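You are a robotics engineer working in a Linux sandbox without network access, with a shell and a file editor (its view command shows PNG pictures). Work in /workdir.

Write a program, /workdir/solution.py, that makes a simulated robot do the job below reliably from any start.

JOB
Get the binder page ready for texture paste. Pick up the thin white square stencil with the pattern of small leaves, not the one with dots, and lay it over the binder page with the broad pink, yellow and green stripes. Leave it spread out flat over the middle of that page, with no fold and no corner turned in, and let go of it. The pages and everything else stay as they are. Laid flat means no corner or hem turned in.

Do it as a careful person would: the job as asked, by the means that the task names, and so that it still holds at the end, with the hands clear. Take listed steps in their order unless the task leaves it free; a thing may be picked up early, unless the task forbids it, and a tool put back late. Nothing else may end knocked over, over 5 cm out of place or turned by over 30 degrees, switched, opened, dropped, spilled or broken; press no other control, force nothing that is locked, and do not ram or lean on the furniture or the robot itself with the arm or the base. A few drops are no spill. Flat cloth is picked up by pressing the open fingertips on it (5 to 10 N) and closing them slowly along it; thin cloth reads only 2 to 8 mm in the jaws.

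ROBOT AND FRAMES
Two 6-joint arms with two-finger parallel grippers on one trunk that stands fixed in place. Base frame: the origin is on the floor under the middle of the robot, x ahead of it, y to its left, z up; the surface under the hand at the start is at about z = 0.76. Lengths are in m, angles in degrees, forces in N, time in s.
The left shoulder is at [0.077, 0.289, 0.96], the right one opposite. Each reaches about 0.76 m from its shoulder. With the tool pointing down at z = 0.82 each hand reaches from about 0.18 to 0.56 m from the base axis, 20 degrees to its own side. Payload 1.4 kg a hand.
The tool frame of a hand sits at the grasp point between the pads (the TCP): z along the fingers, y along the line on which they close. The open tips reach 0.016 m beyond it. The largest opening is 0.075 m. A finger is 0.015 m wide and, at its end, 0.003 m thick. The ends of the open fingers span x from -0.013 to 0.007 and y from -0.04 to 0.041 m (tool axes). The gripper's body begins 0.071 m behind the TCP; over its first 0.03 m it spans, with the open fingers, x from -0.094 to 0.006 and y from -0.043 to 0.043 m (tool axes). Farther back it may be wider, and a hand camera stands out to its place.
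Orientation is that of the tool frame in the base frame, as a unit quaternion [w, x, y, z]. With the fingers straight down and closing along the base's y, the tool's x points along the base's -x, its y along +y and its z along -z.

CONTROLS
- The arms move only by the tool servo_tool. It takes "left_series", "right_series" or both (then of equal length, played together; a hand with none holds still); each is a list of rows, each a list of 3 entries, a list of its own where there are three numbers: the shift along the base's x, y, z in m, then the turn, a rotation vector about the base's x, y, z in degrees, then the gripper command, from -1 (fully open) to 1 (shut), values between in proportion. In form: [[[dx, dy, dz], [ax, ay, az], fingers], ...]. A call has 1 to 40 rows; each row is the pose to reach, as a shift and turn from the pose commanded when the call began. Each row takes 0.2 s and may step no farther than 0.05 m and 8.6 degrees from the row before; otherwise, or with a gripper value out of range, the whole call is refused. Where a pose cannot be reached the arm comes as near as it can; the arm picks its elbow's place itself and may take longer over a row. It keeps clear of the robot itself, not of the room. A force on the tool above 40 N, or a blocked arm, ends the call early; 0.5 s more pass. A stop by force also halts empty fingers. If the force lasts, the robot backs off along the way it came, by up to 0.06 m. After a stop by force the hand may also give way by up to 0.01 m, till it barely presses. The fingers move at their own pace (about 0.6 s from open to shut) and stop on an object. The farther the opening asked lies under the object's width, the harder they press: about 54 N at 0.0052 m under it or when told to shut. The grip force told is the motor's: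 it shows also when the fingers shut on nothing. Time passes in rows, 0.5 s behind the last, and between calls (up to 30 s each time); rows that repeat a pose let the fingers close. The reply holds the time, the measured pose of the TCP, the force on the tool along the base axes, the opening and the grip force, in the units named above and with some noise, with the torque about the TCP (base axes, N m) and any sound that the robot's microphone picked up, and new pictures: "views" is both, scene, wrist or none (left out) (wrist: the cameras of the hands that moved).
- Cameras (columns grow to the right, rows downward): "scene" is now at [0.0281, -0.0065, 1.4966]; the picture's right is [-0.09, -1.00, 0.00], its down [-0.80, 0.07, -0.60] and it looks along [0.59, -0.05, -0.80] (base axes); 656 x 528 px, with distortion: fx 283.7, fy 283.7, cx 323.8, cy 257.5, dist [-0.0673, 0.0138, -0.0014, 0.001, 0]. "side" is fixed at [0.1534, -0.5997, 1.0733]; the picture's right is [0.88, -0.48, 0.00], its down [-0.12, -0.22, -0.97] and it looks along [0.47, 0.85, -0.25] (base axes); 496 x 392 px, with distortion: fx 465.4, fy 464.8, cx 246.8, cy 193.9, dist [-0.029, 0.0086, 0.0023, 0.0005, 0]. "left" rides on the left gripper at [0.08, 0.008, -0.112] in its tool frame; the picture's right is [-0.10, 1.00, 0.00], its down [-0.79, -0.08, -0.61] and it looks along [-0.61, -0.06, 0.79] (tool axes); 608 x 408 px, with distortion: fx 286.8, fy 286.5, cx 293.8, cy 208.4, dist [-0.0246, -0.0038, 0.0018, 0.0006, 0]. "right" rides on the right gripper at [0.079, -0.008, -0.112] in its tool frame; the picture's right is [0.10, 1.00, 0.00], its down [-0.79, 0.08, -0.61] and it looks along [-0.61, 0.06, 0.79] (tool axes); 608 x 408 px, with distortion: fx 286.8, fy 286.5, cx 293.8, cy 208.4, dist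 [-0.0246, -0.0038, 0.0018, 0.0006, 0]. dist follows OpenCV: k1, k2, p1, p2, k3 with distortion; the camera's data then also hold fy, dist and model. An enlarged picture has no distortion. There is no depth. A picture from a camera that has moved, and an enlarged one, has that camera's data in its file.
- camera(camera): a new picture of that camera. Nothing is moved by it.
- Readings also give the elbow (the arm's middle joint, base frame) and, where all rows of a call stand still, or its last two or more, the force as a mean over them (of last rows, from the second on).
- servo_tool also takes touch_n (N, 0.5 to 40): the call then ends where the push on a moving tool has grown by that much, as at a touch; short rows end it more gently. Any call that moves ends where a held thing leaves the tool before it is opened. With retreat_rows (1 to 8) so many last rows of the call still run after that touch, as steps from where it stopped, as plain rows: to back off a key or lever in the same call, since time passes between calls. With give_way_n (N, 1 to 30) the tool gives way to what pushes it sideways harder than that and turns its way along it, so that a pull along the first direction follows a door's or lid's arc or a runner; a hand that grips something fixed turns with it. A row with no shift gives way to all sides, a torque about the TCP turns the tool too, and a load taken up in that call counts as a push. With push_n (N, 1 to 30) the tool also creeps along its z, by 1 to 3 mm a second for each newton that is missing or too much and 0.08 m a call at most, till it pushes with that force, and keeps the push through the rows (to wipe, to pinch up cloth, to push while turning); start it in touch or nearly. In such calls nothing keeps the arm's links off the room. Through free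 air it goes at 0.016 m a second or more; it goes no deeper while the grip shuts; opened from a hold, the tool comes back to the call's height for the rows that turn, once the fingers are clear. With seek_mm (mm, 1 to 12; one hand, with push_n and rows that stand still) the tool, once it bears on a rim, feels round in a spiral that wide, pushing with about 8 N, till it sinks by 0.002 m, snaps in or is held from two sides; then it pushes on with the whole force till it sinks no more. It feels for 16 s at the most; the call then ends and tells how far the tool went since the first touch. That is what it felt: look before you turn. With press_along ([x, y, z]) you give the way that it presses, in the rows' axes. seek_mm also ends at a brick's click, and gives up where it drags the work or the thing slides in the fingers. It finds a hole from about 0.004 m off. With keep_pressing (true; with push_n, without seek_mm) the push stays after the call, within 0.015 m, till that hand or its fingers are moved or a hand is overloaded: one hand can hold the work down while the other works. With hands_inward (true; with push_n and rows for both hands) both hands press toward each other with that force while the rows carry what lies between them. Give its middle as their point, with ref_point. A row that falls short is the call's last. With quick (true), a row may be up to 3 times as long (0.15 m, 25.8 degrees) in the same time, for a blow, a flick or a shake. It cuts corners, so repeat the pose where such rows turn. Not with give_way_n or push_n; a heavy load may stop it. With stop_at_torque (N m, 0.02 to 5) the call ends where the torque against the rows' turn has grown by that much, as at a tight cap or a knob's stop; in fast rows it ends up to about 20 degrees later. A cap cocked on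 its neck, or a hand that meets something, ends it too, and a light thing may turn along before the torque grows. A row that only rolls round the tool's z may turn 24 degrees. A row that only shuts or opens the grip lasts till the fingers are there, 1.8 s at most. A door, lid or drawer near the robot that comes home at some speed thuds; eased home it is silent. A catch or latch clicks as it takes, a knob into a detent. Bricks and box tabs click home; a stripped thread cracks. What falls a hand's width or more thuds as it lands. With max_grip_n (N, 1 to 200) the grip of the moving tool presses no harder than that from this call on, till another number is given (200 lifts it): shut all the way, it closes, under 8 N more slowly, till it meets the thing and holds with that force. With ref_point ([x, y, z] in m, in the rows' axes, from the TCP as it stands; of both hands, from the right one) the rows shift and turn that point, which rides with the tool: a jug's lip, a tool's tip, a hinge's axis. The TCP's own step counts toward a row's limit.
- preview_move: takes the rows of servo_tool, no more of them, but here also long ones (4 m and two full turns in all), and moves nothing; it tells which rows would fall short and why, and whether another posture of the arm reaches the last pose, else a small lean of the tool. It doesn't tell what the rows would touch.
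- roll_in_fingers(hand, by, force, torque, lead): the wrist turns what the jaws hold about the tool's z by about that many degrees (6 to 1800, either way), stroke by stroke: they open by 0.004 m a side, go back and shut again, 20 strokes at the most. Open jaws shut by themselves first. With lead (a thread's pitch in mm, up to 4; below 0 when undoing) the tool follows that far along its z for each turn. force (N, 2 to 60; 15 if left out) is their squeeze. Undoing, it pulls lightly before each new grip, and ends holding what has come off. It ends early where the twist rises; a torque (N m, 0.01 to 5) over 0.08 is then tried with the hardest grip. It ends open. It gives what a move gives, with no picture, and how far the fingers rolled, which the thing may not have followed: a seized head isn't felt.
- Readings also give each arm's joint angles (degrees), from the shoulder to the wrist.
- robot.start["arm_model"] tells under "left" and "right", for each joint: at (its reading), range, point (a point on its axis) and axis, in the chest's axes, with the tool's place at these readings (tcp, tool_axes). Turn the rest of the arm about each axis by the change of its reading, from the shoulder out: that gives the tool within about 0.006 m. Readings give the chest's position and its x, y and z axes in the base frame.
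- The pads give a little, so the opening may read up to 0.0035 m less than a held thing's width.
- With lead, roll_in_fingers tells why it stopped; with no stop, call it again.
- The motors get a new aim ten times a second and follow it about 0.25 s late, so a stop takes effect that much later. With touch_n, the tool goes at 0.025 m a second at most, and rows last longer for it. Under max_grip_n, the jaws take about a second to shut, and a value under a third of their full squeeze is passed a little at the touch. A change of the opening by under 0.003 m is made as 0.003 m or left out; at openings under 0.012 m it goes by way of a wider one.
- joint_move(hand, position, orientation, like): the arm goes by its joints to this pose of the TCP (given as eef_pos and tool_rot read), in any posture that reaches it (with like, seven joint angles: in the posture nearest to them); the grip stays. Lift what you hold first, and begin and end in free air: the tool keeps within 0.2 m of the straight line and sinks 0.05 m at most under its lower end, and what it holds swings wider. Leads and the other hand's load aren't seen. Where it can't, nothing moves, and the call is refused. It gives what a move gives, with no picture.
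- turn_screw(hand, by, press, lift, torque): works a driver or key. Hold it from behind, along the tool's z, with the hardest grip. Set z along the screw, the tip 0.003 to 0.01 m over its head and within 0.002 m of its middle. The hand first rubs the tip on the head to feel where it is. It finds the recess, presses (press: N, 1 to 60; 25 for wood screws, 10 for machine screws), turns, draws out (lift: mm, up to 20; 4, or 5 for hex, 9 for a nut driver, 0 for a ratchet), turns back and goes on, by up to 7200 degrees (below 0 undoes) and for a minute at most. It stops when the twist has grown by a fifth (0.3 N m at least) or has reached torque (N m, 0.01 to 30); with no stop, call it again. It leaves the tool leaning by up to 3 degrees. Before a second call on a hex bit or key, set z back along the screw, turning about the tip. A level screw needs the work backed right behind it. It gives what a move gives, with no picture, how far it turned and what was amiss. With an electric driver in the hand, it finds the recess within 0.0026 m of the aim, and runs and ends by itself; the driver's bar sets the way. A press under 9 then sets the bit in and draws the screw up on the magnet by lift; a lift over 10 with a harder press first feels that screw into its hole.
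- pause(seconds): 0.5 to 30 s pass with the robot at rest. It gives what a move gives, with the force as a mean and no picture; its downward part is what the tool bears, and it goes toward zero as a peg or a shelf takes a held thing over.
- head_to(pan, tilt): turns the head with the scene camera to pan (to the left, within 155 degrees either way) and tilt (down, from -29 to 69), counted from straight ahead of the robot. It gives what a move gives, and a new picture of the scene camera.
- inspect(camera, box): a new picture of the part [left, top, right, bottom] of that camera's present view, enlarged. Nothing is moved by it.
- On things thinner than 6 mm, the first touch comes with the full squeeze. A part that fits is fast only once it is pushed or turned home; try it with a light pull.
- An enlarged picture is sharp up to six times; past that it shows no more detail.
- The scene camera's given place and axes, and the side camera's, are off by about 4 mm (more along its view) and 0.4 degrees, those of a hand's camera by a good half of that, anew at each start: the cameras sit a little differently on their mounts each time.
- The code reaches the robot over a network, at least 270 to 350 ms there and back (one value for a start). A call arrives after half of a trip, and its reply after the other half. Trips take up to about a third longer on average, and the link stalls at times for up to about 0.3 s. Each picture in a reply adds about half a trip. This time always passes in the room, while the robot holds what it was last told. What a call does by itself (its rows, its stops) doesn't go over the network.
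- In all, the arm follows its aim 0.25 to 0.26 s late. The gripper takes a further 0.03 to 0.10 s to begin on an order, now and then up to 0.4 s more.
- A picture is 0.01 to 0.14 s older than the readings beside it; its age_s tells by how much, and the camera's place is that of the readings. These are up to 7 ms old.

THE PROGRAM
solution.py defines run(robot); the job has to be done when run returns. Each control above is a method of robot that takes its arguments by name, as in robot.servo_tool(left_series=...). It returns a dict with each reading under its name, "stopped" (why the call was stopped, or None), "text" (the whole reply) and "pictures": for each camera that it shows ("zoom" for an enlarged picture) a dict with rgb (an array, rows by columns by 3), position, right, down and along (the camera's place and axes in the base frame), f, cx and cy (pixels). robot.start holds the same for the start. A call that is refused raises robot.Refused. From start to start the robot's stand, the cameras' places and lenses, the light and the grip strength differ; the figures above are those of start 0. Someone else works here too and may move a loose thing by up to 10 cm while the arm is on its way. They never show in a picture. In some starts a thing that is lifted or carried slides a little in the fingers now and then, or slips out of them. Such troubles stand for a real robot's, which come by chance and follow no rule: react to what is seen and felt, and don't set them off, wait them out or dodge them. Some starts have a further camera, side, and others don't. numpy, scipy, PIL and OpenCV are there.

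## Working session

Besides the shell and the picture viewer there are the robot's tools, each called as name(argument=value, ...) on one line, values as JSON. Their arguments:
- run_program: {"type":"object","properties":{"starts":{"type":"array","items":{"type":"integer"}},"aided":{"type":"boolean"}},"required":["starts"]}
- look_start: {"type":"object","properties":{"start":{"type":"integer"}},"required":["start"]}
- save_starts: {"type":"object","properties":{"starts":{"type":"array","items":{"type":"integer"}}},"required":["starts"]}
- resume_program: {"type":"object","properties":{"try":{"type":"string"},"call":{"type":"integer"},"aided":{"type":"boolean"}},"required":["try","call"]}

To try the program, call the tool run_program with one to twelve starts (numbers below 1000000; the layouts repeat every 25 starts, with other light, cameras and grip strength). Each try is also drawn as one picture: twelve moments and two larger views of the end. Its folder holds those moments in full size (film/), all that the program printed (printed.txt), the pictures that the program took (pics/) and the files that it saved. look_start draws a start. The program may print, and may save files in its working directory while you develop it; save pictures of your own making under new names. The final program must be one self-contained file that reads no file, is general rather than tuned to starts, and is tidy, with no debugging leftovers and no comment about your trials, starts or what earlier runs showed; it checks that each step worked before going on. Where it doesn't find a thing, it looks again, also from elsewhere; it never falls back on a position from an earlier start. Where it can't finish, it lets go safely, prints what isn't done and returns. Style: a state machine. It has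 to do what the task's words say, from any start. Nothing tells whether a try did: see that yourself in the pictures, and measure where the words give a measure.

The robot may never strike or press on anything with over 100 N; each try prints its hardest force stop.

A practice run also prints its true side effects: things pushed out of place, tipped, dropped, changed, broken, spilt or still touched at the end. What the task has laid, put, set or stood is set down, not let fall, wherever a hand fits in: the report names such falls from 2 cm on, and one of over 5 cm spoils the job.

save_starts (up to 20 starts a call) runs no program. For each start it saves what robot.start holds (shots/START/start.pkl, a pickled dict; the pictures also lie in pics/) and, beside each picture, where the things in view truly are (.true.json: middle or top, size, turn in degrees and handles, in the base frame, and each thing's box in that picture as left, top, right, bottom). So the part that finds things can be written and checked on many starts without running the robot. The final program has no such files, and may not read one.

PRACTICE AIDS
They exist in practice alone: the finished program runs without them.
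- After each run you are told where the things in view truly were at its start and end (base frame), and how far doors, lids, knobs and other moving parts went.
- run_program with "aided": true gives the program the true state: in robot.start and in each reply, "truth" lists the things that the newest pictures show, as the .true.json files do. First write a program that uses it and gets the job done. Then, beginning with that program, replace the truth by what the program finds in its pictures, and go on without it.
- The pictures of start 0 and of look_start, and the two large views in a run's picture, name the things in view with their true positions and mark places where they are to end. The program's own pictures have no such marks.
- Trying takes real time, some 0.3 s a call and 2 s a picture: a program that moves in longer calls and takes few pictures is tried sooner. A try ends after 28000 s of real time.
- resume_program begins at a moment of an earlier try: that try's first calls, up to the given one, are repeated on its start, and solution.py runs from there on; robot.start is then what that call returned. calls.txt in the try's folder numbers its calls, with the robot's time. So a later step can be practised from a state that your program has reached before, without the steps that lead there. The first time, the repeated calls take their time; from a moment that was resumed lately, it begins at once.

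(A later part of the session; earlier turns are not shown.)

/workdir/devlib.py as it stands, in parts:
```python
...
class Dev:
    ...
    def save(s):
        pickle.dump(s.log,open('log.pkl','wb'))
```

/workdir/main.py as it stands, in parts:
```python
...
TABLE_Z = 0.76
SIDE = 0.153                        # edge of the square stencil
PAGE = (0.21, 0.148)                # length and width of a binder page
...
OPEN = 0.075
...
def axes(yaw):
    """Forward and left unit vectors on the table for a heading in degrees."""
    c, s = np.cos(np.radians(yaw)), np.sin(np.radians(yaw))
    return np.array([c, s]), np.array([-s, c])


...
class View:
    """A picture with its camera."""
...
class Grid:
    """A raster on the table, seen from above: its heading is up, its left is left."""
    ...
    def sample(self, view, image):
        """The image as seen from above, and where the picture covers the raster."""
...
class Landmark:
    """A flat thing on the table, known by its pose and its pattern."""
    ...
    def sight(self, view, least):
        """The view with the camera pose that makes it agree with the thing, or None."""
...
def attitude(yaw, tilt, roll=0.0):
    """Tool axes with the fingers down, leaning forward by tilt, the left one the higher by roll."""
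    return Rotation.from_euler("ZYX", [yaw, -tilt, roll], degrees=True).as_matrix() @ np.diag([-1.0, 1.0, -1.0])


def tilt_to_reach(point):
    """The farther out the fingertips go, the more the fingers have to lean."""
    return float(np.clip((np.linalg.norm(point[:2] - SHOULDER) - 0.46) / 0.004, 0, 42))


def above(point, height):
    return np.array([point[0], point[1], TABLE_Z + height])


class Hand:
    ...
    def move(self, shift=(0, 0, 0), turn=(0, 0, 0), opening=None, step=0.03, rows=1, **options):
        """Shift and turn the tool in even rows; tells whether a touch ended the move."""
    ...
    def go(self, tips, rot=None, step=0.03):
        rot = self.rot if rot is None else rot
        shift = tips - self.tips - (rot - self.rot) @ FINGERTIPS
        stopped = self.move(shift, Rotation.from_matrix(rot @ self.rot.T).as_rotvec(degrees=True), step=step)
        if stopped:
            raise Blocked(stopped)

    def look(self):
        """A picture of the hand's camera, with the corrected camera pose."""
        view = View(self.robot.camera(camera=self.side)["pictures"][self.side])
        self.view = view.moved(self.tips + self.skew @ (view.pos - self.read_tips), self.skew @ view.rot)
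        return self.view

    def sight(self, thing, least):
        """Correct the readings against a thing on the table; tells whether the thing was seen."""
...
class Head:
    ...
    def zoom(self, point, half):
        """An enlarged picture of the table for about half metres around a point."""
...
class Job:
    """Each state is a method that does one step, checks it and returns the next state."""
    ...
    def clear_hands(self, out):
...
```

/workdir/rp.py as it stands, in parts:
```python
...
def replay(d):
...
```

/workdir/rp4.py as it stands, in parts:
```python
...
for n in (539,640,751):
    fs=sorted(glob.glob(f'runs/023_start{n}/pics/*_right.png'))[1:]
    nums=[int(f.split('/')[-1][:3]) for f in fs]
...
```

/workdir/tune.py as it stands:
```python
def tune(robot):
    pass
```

View /workdir/rp.png

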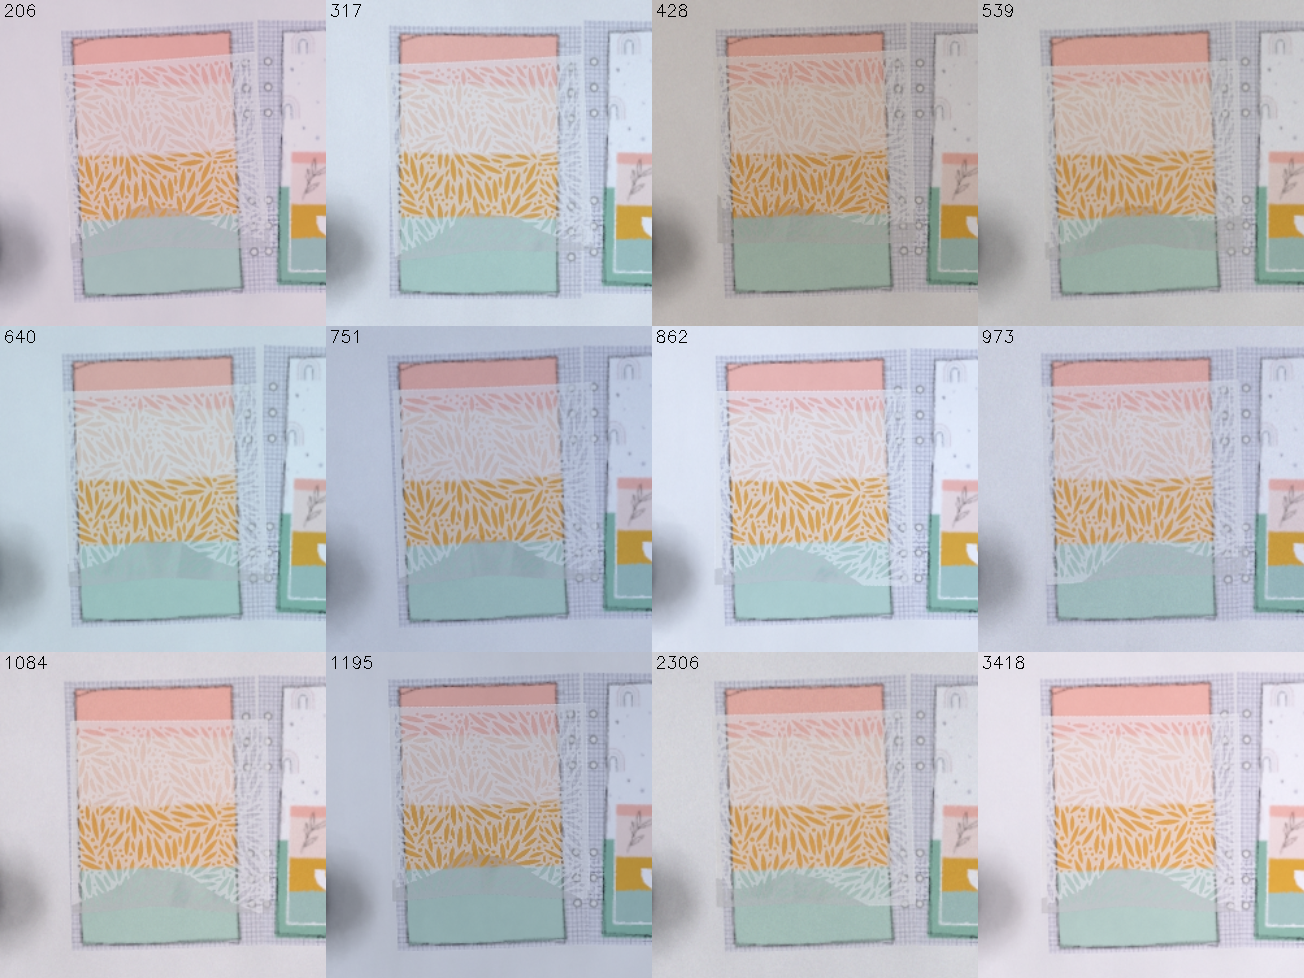

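View /workdir/rp_b.png

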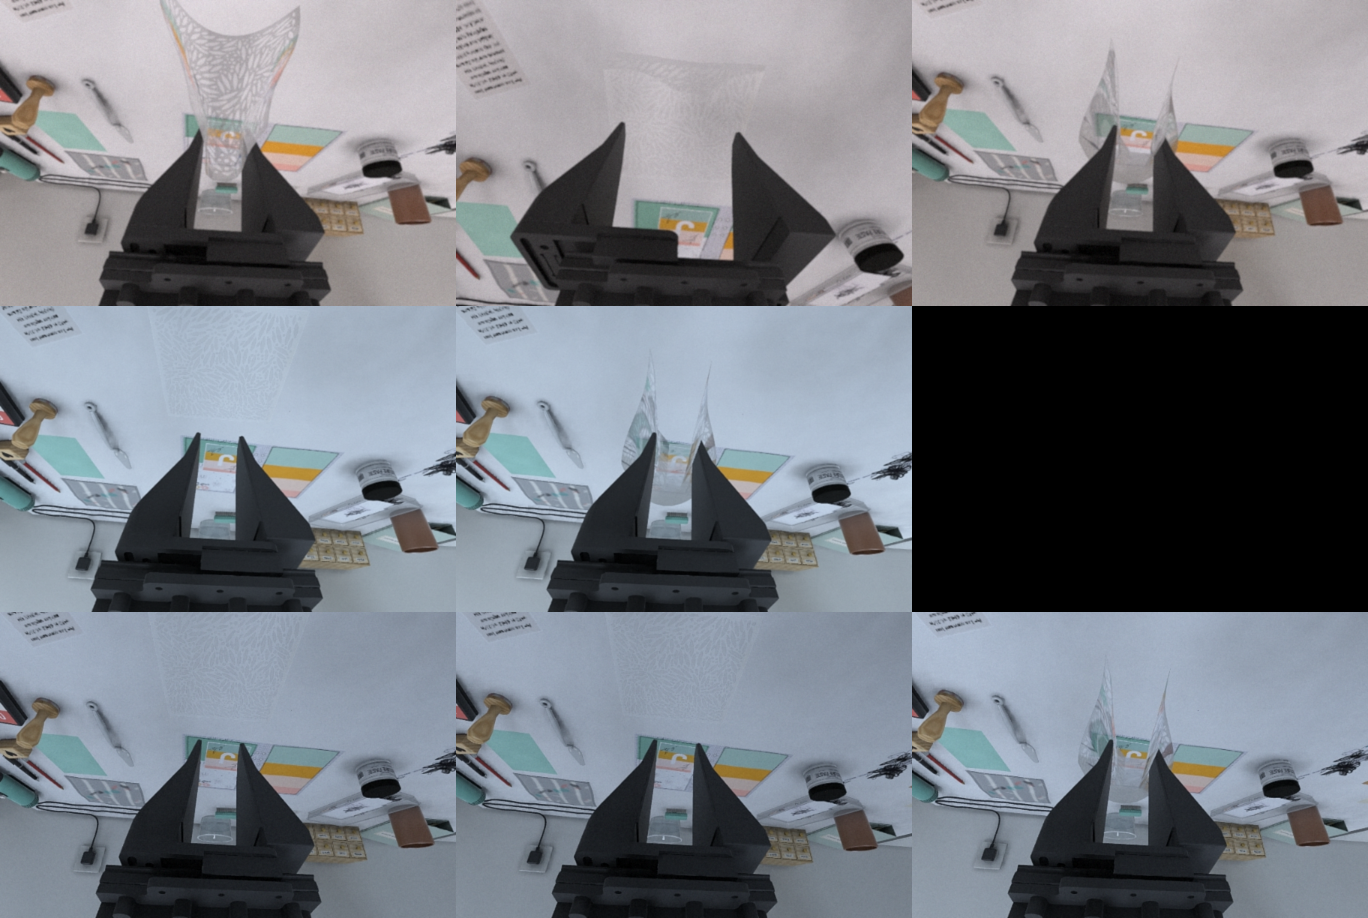

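```bash
cd /workdir && cat > rp5.py <<'E'
from rp import *
ims=[]
for n in (539,428,751,206):
    d=f'runs/023_start{n}'
    st,s,v,page=replay(d)
    g=Grid(s.middle-0.06*axes(s.yaw)[0],0.035,0.09,s.yaw,cell=0.00015)
    im=g.sample(v,v.rgb)[0].astype(np.float32)
    im=np.clip((im-im.mean((0,1)))*4+140,0,255).astype(np.uint8).copy()
    x0=s.middle-SIDE/2*axes(s.yaw)[0]
    for h in (0,5,10,15,20,25):
        P=np.array([[*(x0+t*axes(s.yaw)[1]),TABLE_Z+h/1000] for t in (-0.012,0.012)])
        Q=v.pos+(P-v.pos)*((TABLE_Z-v.pos[2])/(P[:,2]-v.pos[2]))[:,None]
        uv=[(int(g.w//2-(q[:2]-g.middle)@g.left/g.cell),int(g.h//2-(q[:2]-g.middle)@g.ahead/g.cell)) for q in Q]
        cv2.line(im,uv[0],uv[1],(255,0,0),1); cv2.putText(im,str(h),(uv[0][0]+4,uv[0][1]+5),0,0.6,(255,0,0),2)
    cv2.putText(im,str(n),(5,35),0,1.2,(0,0,0),2)
    ims.append(cv2.resize(im,None,fx=0.6,fy=0.6,interpolation=cv2.INTER_AREA))
Image.fromarray(np.vstack([np.hstack(ims[:2]),np.hstack(ims[2:])])).save('rp.png')
E
python3 rp5.py
```

```text
(no output)
```

View /workdir/rp.png

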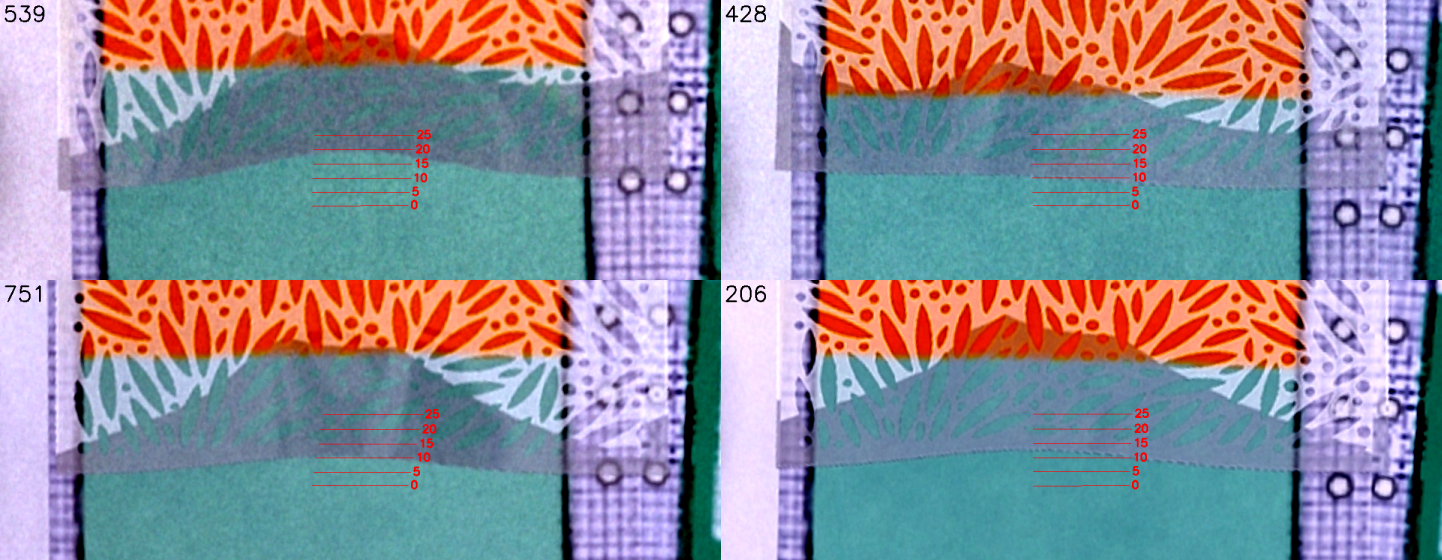

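```bash
cd /workdir; cat mk.sh; cat dbg.py | head -90
```

```text
#!/bin/bash
cat main.py dbg.py tune.py > solution.py


# ======== debug wrapper
import pickle, traceback
np.set_printoptions(precision=1,suppress=True,linewidth=200)
def _ypr(R):
    a=Rotation.from_matrix(R@np.diag([-1.,1,-1])).as_euler('ZYX',degrees=True); return np.array([a[0],-a[1],a[2]])
class Spy:
    def __init__(s,r):
        s.r=r; s.start=r.start; s.Refused=r.Refused; s.f=open('log.txt','w'); s.n=0; s.log=[]; s.job=None; s.prev=None; s.pages={}
    def p(s,*a): print(*a,file=s.f); s.f.flush()
    def __getattr__(s,name):
        def call(**k):
            r=getattr(s.r,name)(**k); s.n+=1
            s.log.append((name,k,r)); J=s.job
            if 'right_series' in k:
                J.hand.take(r); row=k['right_series'][-1]
                s.p(s.n,'mv',1000*np.array(row[0]),'-> tips',1000*(J.hand.tips-[0,0,.76]),_ypr(J.hand.rot),'F',r['right_ft_force'],'w %.1f'%(1000*r['right_gripper_width']),r['right_grip_force'],(r['stopped'] or '')[:110])
            for t in r.get('truth') or []:
                if t['name'].endswith('binder page') and 'centre' in t: s.pages[t['name'][:3]]=(np.round(1000*np.array(t['centre'][:2])).astype(int).tolist(),t.get('yaw'))
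            for t in r.get('truth') or []:
                if t['name']=='leaf stencil':
                    oc=np.array(t['own_corners']); e=(oc[2]+oc[3]-oc[0]-oc[1])/2
                    l='      ST %s yaw %.0f pitch %.0f near %.0f far %.0f cz %s top %.0f open %.2f %s'%(np.round(1000*(np.array(t['centre'])-[0,0,.76])).astype(int).tolist(),np.degrees(np.arctan2(e[1],e[0])),np.degrees(np.arctan2(e[2],np.hypot(e[0],e[1]))),1000*np.linalg.norm(oc[0]-oc[1]),1000*np.linalg.norm(oc[2]-oc[3]),np.round(1000*oc[:,2]-760).astype(int).tolist(),1000*t['top_z']-760,t['lies_open'],s.pages.get('str'))
                    if l!=s.prev: s.p(l)
                    s.prev=l
            return r
        return call
def run(robot):
    S=Spy(robot); globals()['print']=lambda *a,**k: (__import__('builtins').print(*a,**k) if k else S.p('##',*a))
    tune(robot)
    J=Job(S); S.job=J
    old=Hand.sight
    def sight(self,thing,least):
        ok=old(self,thing,least)
        S.p(S.n,'   sight',ok,1000*(self.tips-[0,0,.76]),_ypr(self.rot),'off',1000*self.offset); return ok
    Hand.sight=sight
    od=Job.drawn_in
    def drawn(self,b):
        r=od(self,b); S.p('## drawn L%.1f R%.1f roll %.2f want %.2f F %.1f'%(1000*r[0],1000*r[1],self.hand.roll,self.roll,self.hand.push)); return r
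    Job.drawn_in=drawn
    oh=Hand.has_stencil
    def hs(self):
        r=oh(self); S.p(S.n,'   flaps',r,self.has_it_drooping()); return r
    Hand.has_stencil=hs
    def wrapstate(name):
        f=getattr(Job,name)
        def g(self):
            r=f(self)
            if name=='survey' and self.page and self.stencil: S.p('   >> page',1000*self.page.middle,'%.1f'%self.page.yaw,'stencil',1000*self.stencil.middle,'%.1f'%self.stencil.yaw)
            if name=='pinch' and self.grip: S.p('   >> grip',1000*self.grip[0],'%.1f'%self.grip[1])
            if name in('lift','lay'): S.p('   >> after',name,S.prev)
            if name=='carry': S.p('   >> held',r.__name__,S.prev)
            return r
        g.__name__=name; setattr(Job,name,g)
    for n in ('survey','pinch','carry','lift','lay'): wrapstate(n)
    try: J.run()
    except Exception: S.p(traceback.format_exc())
    S.p('END',S.prev,S.pages)
    pickle.dump(S.log,open('log.pkl','wb'))
```

```bash
cd /workdir && cat > e7.py <<'E'


def run(robot):
    J=Job(robot); hand=J.hand
    def st(tag):
        r=robot.head_to(pan=-10,tilt=55); J.head.view=View(r['pictures']['scene'])
        t=[t for t in r['truth'] if t['name']=='leaf stencil'][0]; oc=np.array(t['own_corners'])
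        print(tag,np.round(1000*np.array(t['centre'])).tolist(),'cz',np.round(1000*oc[:,2]-760).tolist(),'top %.1f'%(1000*t['top_z']-760))
        e=(oc[2]+oc[3]-oc[0]-oc[1])
        return np.array(t['centre'][:2]),np.degrees(np.arctan2(e[1],e[0]))
    m,yaw=st('start')
    robot.pause(seconds=30); st('after 30 s')
    for inset,gap,force,hold in ((0.012,0.006,6,2),(0.03,0.006,10,15),(0.012,0.03,10,15)):
        L=Landmark(J.head.zoom(m,0.14),m,yaw,*PAGE)
        spot=m-(SIDE/2-inset)*axes(yaw)[0]; rot=attitude(yaw,tilt_to_reach(spot))
        hand.move(opening=OPEN,rows=3)
        for h in (0.10,0.06,0.035):
            hand.go(above(spot,h),rot); ok=hand.sight(L,25)
        hand.move(opening=gap,rows=4)
        hand.move([0,0,-0.06],step=0.004,touch_n=4)
        hand.move(rows=8,push_n=force,press_along=[0,0,-1])
        print(ok,'pressed at',np.round(1000*(hand.tips-above(spot,0))),hand.push)
        robot.pause(seconds=hold); hand.look()
        hand.move([0,0,0.012],step=0.004); hand.move([0,0,0.06],step=0.01)
        J.clear_hands(0.44); m,yaw=st('inset %s gap %s'%(inset,gap))
E
cat main.py e7.py > solution.py; tail -2 runs/023_start539/calls.txt runs/023_start206/calls.txt 2>/dev/null || (tail -n 2 runs/023_start539/calls.txt; tail -n 2 runs/023_start206/calls.txt)
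```

```text
101 163.4 s inspect
102 164.2 s inspect
57 85.0 s inspect
58 85.7 s inspect
```

resume_program(try="runs/023_start539", call=99, aided=true)

```text
start 539: the program ran to its end; ended at 320 s after 57 calls; force stops 0; side effects: none; picture: runs/024_start539/film.png
truly, at the start (base frame, m): leaf stencil middle [0.38, -0.2, 0.76], its own corners [[0.3, -0.127, 0.76], [0.307, -0.28, 0.76], [0.46, -0.273, 0.76], [0.453, -0.12, 0.76]], 100% lying open; spot of the striped binder page top [0.602, -0.034, 0.76], turned -90.0 degrees; tall verse card middle [0.32, -0.4, 0.76], its own corners [[0.263, -0.382, 0.76], [0.288, -0.45, 0.76], [0.377, -0.418, 0.76], [0.352, -0.35, 0.76]], 100% lying open; jar lid middle [0.535, 0.123, 0.809], turned -78.0 degrees; heart print wing cutout middle [0.45, 0.231, 0.761], its own corners [[0.435, 0.252, 0.76], [0.426, 0.22, 0.761], [0.463, 0.197, 0.765], [0.477, 0.257, 0.76]], 100% lying open; small lace butterfly middle [0.465, 0.24, 0.762], its own corners [[0.441, 0.26, 0.761], [0.441, 0.22, 0.762], [0.486, 0.211, 0.763], [0.491, 0.265, 0.761]], 100% lying open; texture paste jar middle [0.535, 0.123, 0.786], turned -78.0 degrees; seven-leaf sprig cutout middle [0.459, 0.258, 0.762], its own corners [[0.432, 0.276, 0.763], [0.441, 0.25, 0.762], [0.477, 0.241, 0.762], [0.486, 0.263, 0.762]], 100% lying open; rainbow binder page middle [0.605, -0.179, 0.761], its own corners [[0.5, -0.106, 0.761], [0.5, -0.252, 0.761], [0.71, -0.252, 0.761], [0.71, -0.106, 0.761]], 100% lying open; paste spatula middle [0.542, -0.372, 0.769], turned 6.0 degrees; long rose cutout middle [0.484, 0.248, 0.761], its own corners [[0.443, 0.276, 0.761], [0.471, 0.231, 0.761], [0.53, 0.226, 0.761], [0.466, 0.281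, 0.761]], 100% lying open; ink blending tool middle [0.47, -0.45, 0.797], turned -90.0 degrees; thin-veined lace butterfly middle [0.493, 0.252, 0.762], its own corners [[0.472, 0.272, 0.763], [0.472, 0.237, 0.763], [0.513, 0.223, 0.762], [0.504, 0.285, 0.762]], 100% lying open; striped binder page middle [0.602, -0.034, 0.761], its own corners [[0.495, 0.037, 0.761], [0.5, -0.111, 0.762], [0.709, -0.104, 0.761], [0.704, 0.044, 0.761]], 100% lying open; spotted lace butterfly middle [0.496, 0.252, 0.763], its own corners [[0.474, 0.272, 0.763], [0.474, 0.232, 0.763], [0.515, 0.214, 0.763], [0.515, 0.29, 0.763]], 100% lying open; narrow heart print cutout middle [0.502, 0.251, 0.76], its own corners [[0.477, 0.271, 0.76], [0.491, 0.223, 0.76], [0.504, 0.223, 0.76], [0.54, 0.262, 0.76]], 100% lying open
truly, at the end (base frame, m): leaf stencil middle [0.596, -0.037, 0.764], its own corners [[0.515, 0.033, 0.773], [0.526, -0.118, 0.763], [0.678, -0.107, 0.762], [0.666, 0.045, 0.762]], 100% lying open; spot of the striped binder page top [0.602, -0.034, 0.76], turned -90.0 degrees; tall verse card middle [0.32, -0.4, 0.76], its own corners [[0.263, -0.382, 0.76], [0.288, -0.45, 0.76], [0.377, -0.418, 0.76], [0.352, -0.35, 0.76]], 100% lying open; ink blending tool middle [0.47, -0.45, 0.797], turned -90.0 degrees; coral ink pad lid middle [0.462, -0.532, 0.773], turned -97.0 degrees; coral ink pad middle [0.462, -0.532, 0.767], turned -97.0 degrees; kraft card middle [0.5, 0.41, 0.761], its own corners [[0.452, 0.451, 0.761], [0.446, 0.376, 0.761], [0.548, 0.369, 0.761], [0.554, 0.444, 0.761]], 100% lying open; paste spatula middle [0.542, -0.372, 0.769], turned 6.0 degrees; teal ink pad lid middle [0.457, -0.631, 0.773], turned -85.0 degrees; teal ink pad middle [0.457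, -0.631, 0.767], turned -85.0 degrees; seven-leaf sprig cutout middle [0.459, 0.258, 0.762], its own corners [[0.432, 0.276, 0.763], [0.441, 0.25, 0.762], [0.477, 0.241, 0.762], [0.486, 0.263, 0.762]], 100% lying open; heart print wing cutout middle [0.45, 0.231, 0.761], its own corners [[0.435, 0.252, 0.76], [0.426, 0.22, 0.761], [0.463, 0.197, 0.765], [0.477, 0.257, 0.76]], 100% lying open; small lace butterfly middle [0.465, 0.24, 0.762], its own corners [[0.441, 0.26, 0.761], [0.441, 0.22, 0.762], [0.486, 0.211, 0.763], [0.491, 0.265, 0.761]], 100% lying open; blank binder page middle [0.54, 0.555, 0.76], its own corners [[0.434, 0.627, 0.76], [0.436, 0.479, 0.76], [0.646, 0.483, 0.76], [0.644, 0.631, 0.76]], 100% lying open; long rose cutout middle [0.484, 0.248, 0.761], its own corners [[0.443, 0.276, 0.761], [0.471, 0.231, 0.761], [0.53, 0.226, 0.761], [0.466, 0.281, 0.761]], 100% lying open; thin-veined lace butterfly middle [0.493, 0.252, 0.762], its own corners [[0.472, 0.272, 0.763], [0.472, 0.237, 0.763], [0.513, 0.223, 0.762], [0.504, 0.285, 0.762]], 100% lying open
start [601.0, -34.0, 763.0] cz [6.0, 10.0, 2.0, 1.0] top 16.0
after 30 s [601.0, -34.0, 763.0] cz [6.0, 10.0, 2.0, 1.0] top 16.0
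True pressed at [ 1.  0. 15.] 1.5
inset 0.012 gap 0.006 [601.0, -34.0, 763.0] cz [6.0, 10.0, 2.0, 1.0] top 16.0
True pressed at [3. 5. 4.] 0.7
inset 0.03 gap 0.006 [596.0, -37.0, 763.0] cz [8.0, 10.0, 2.0, 2.0] top 12.0
True pressed at [7. 3. 5.] 0.9
inset 0.012 gap 0.03 [596.0, -37.0, 764.0] cz [13.0, 3.0, 2.0, 2.0] top 14.0
```

```bash
cd /workdir && cp main_v7.py solution.py && cmp solution.py main.py && python3 -c "import solution; print(solution.run)" && grep -nE "truth|open\(|pickle|debug" solution.py; tail -4 solution.py
```

```text
<function run at 0x7fa2d0f51b20>


def run(robot):
    Job(robot).run()
```

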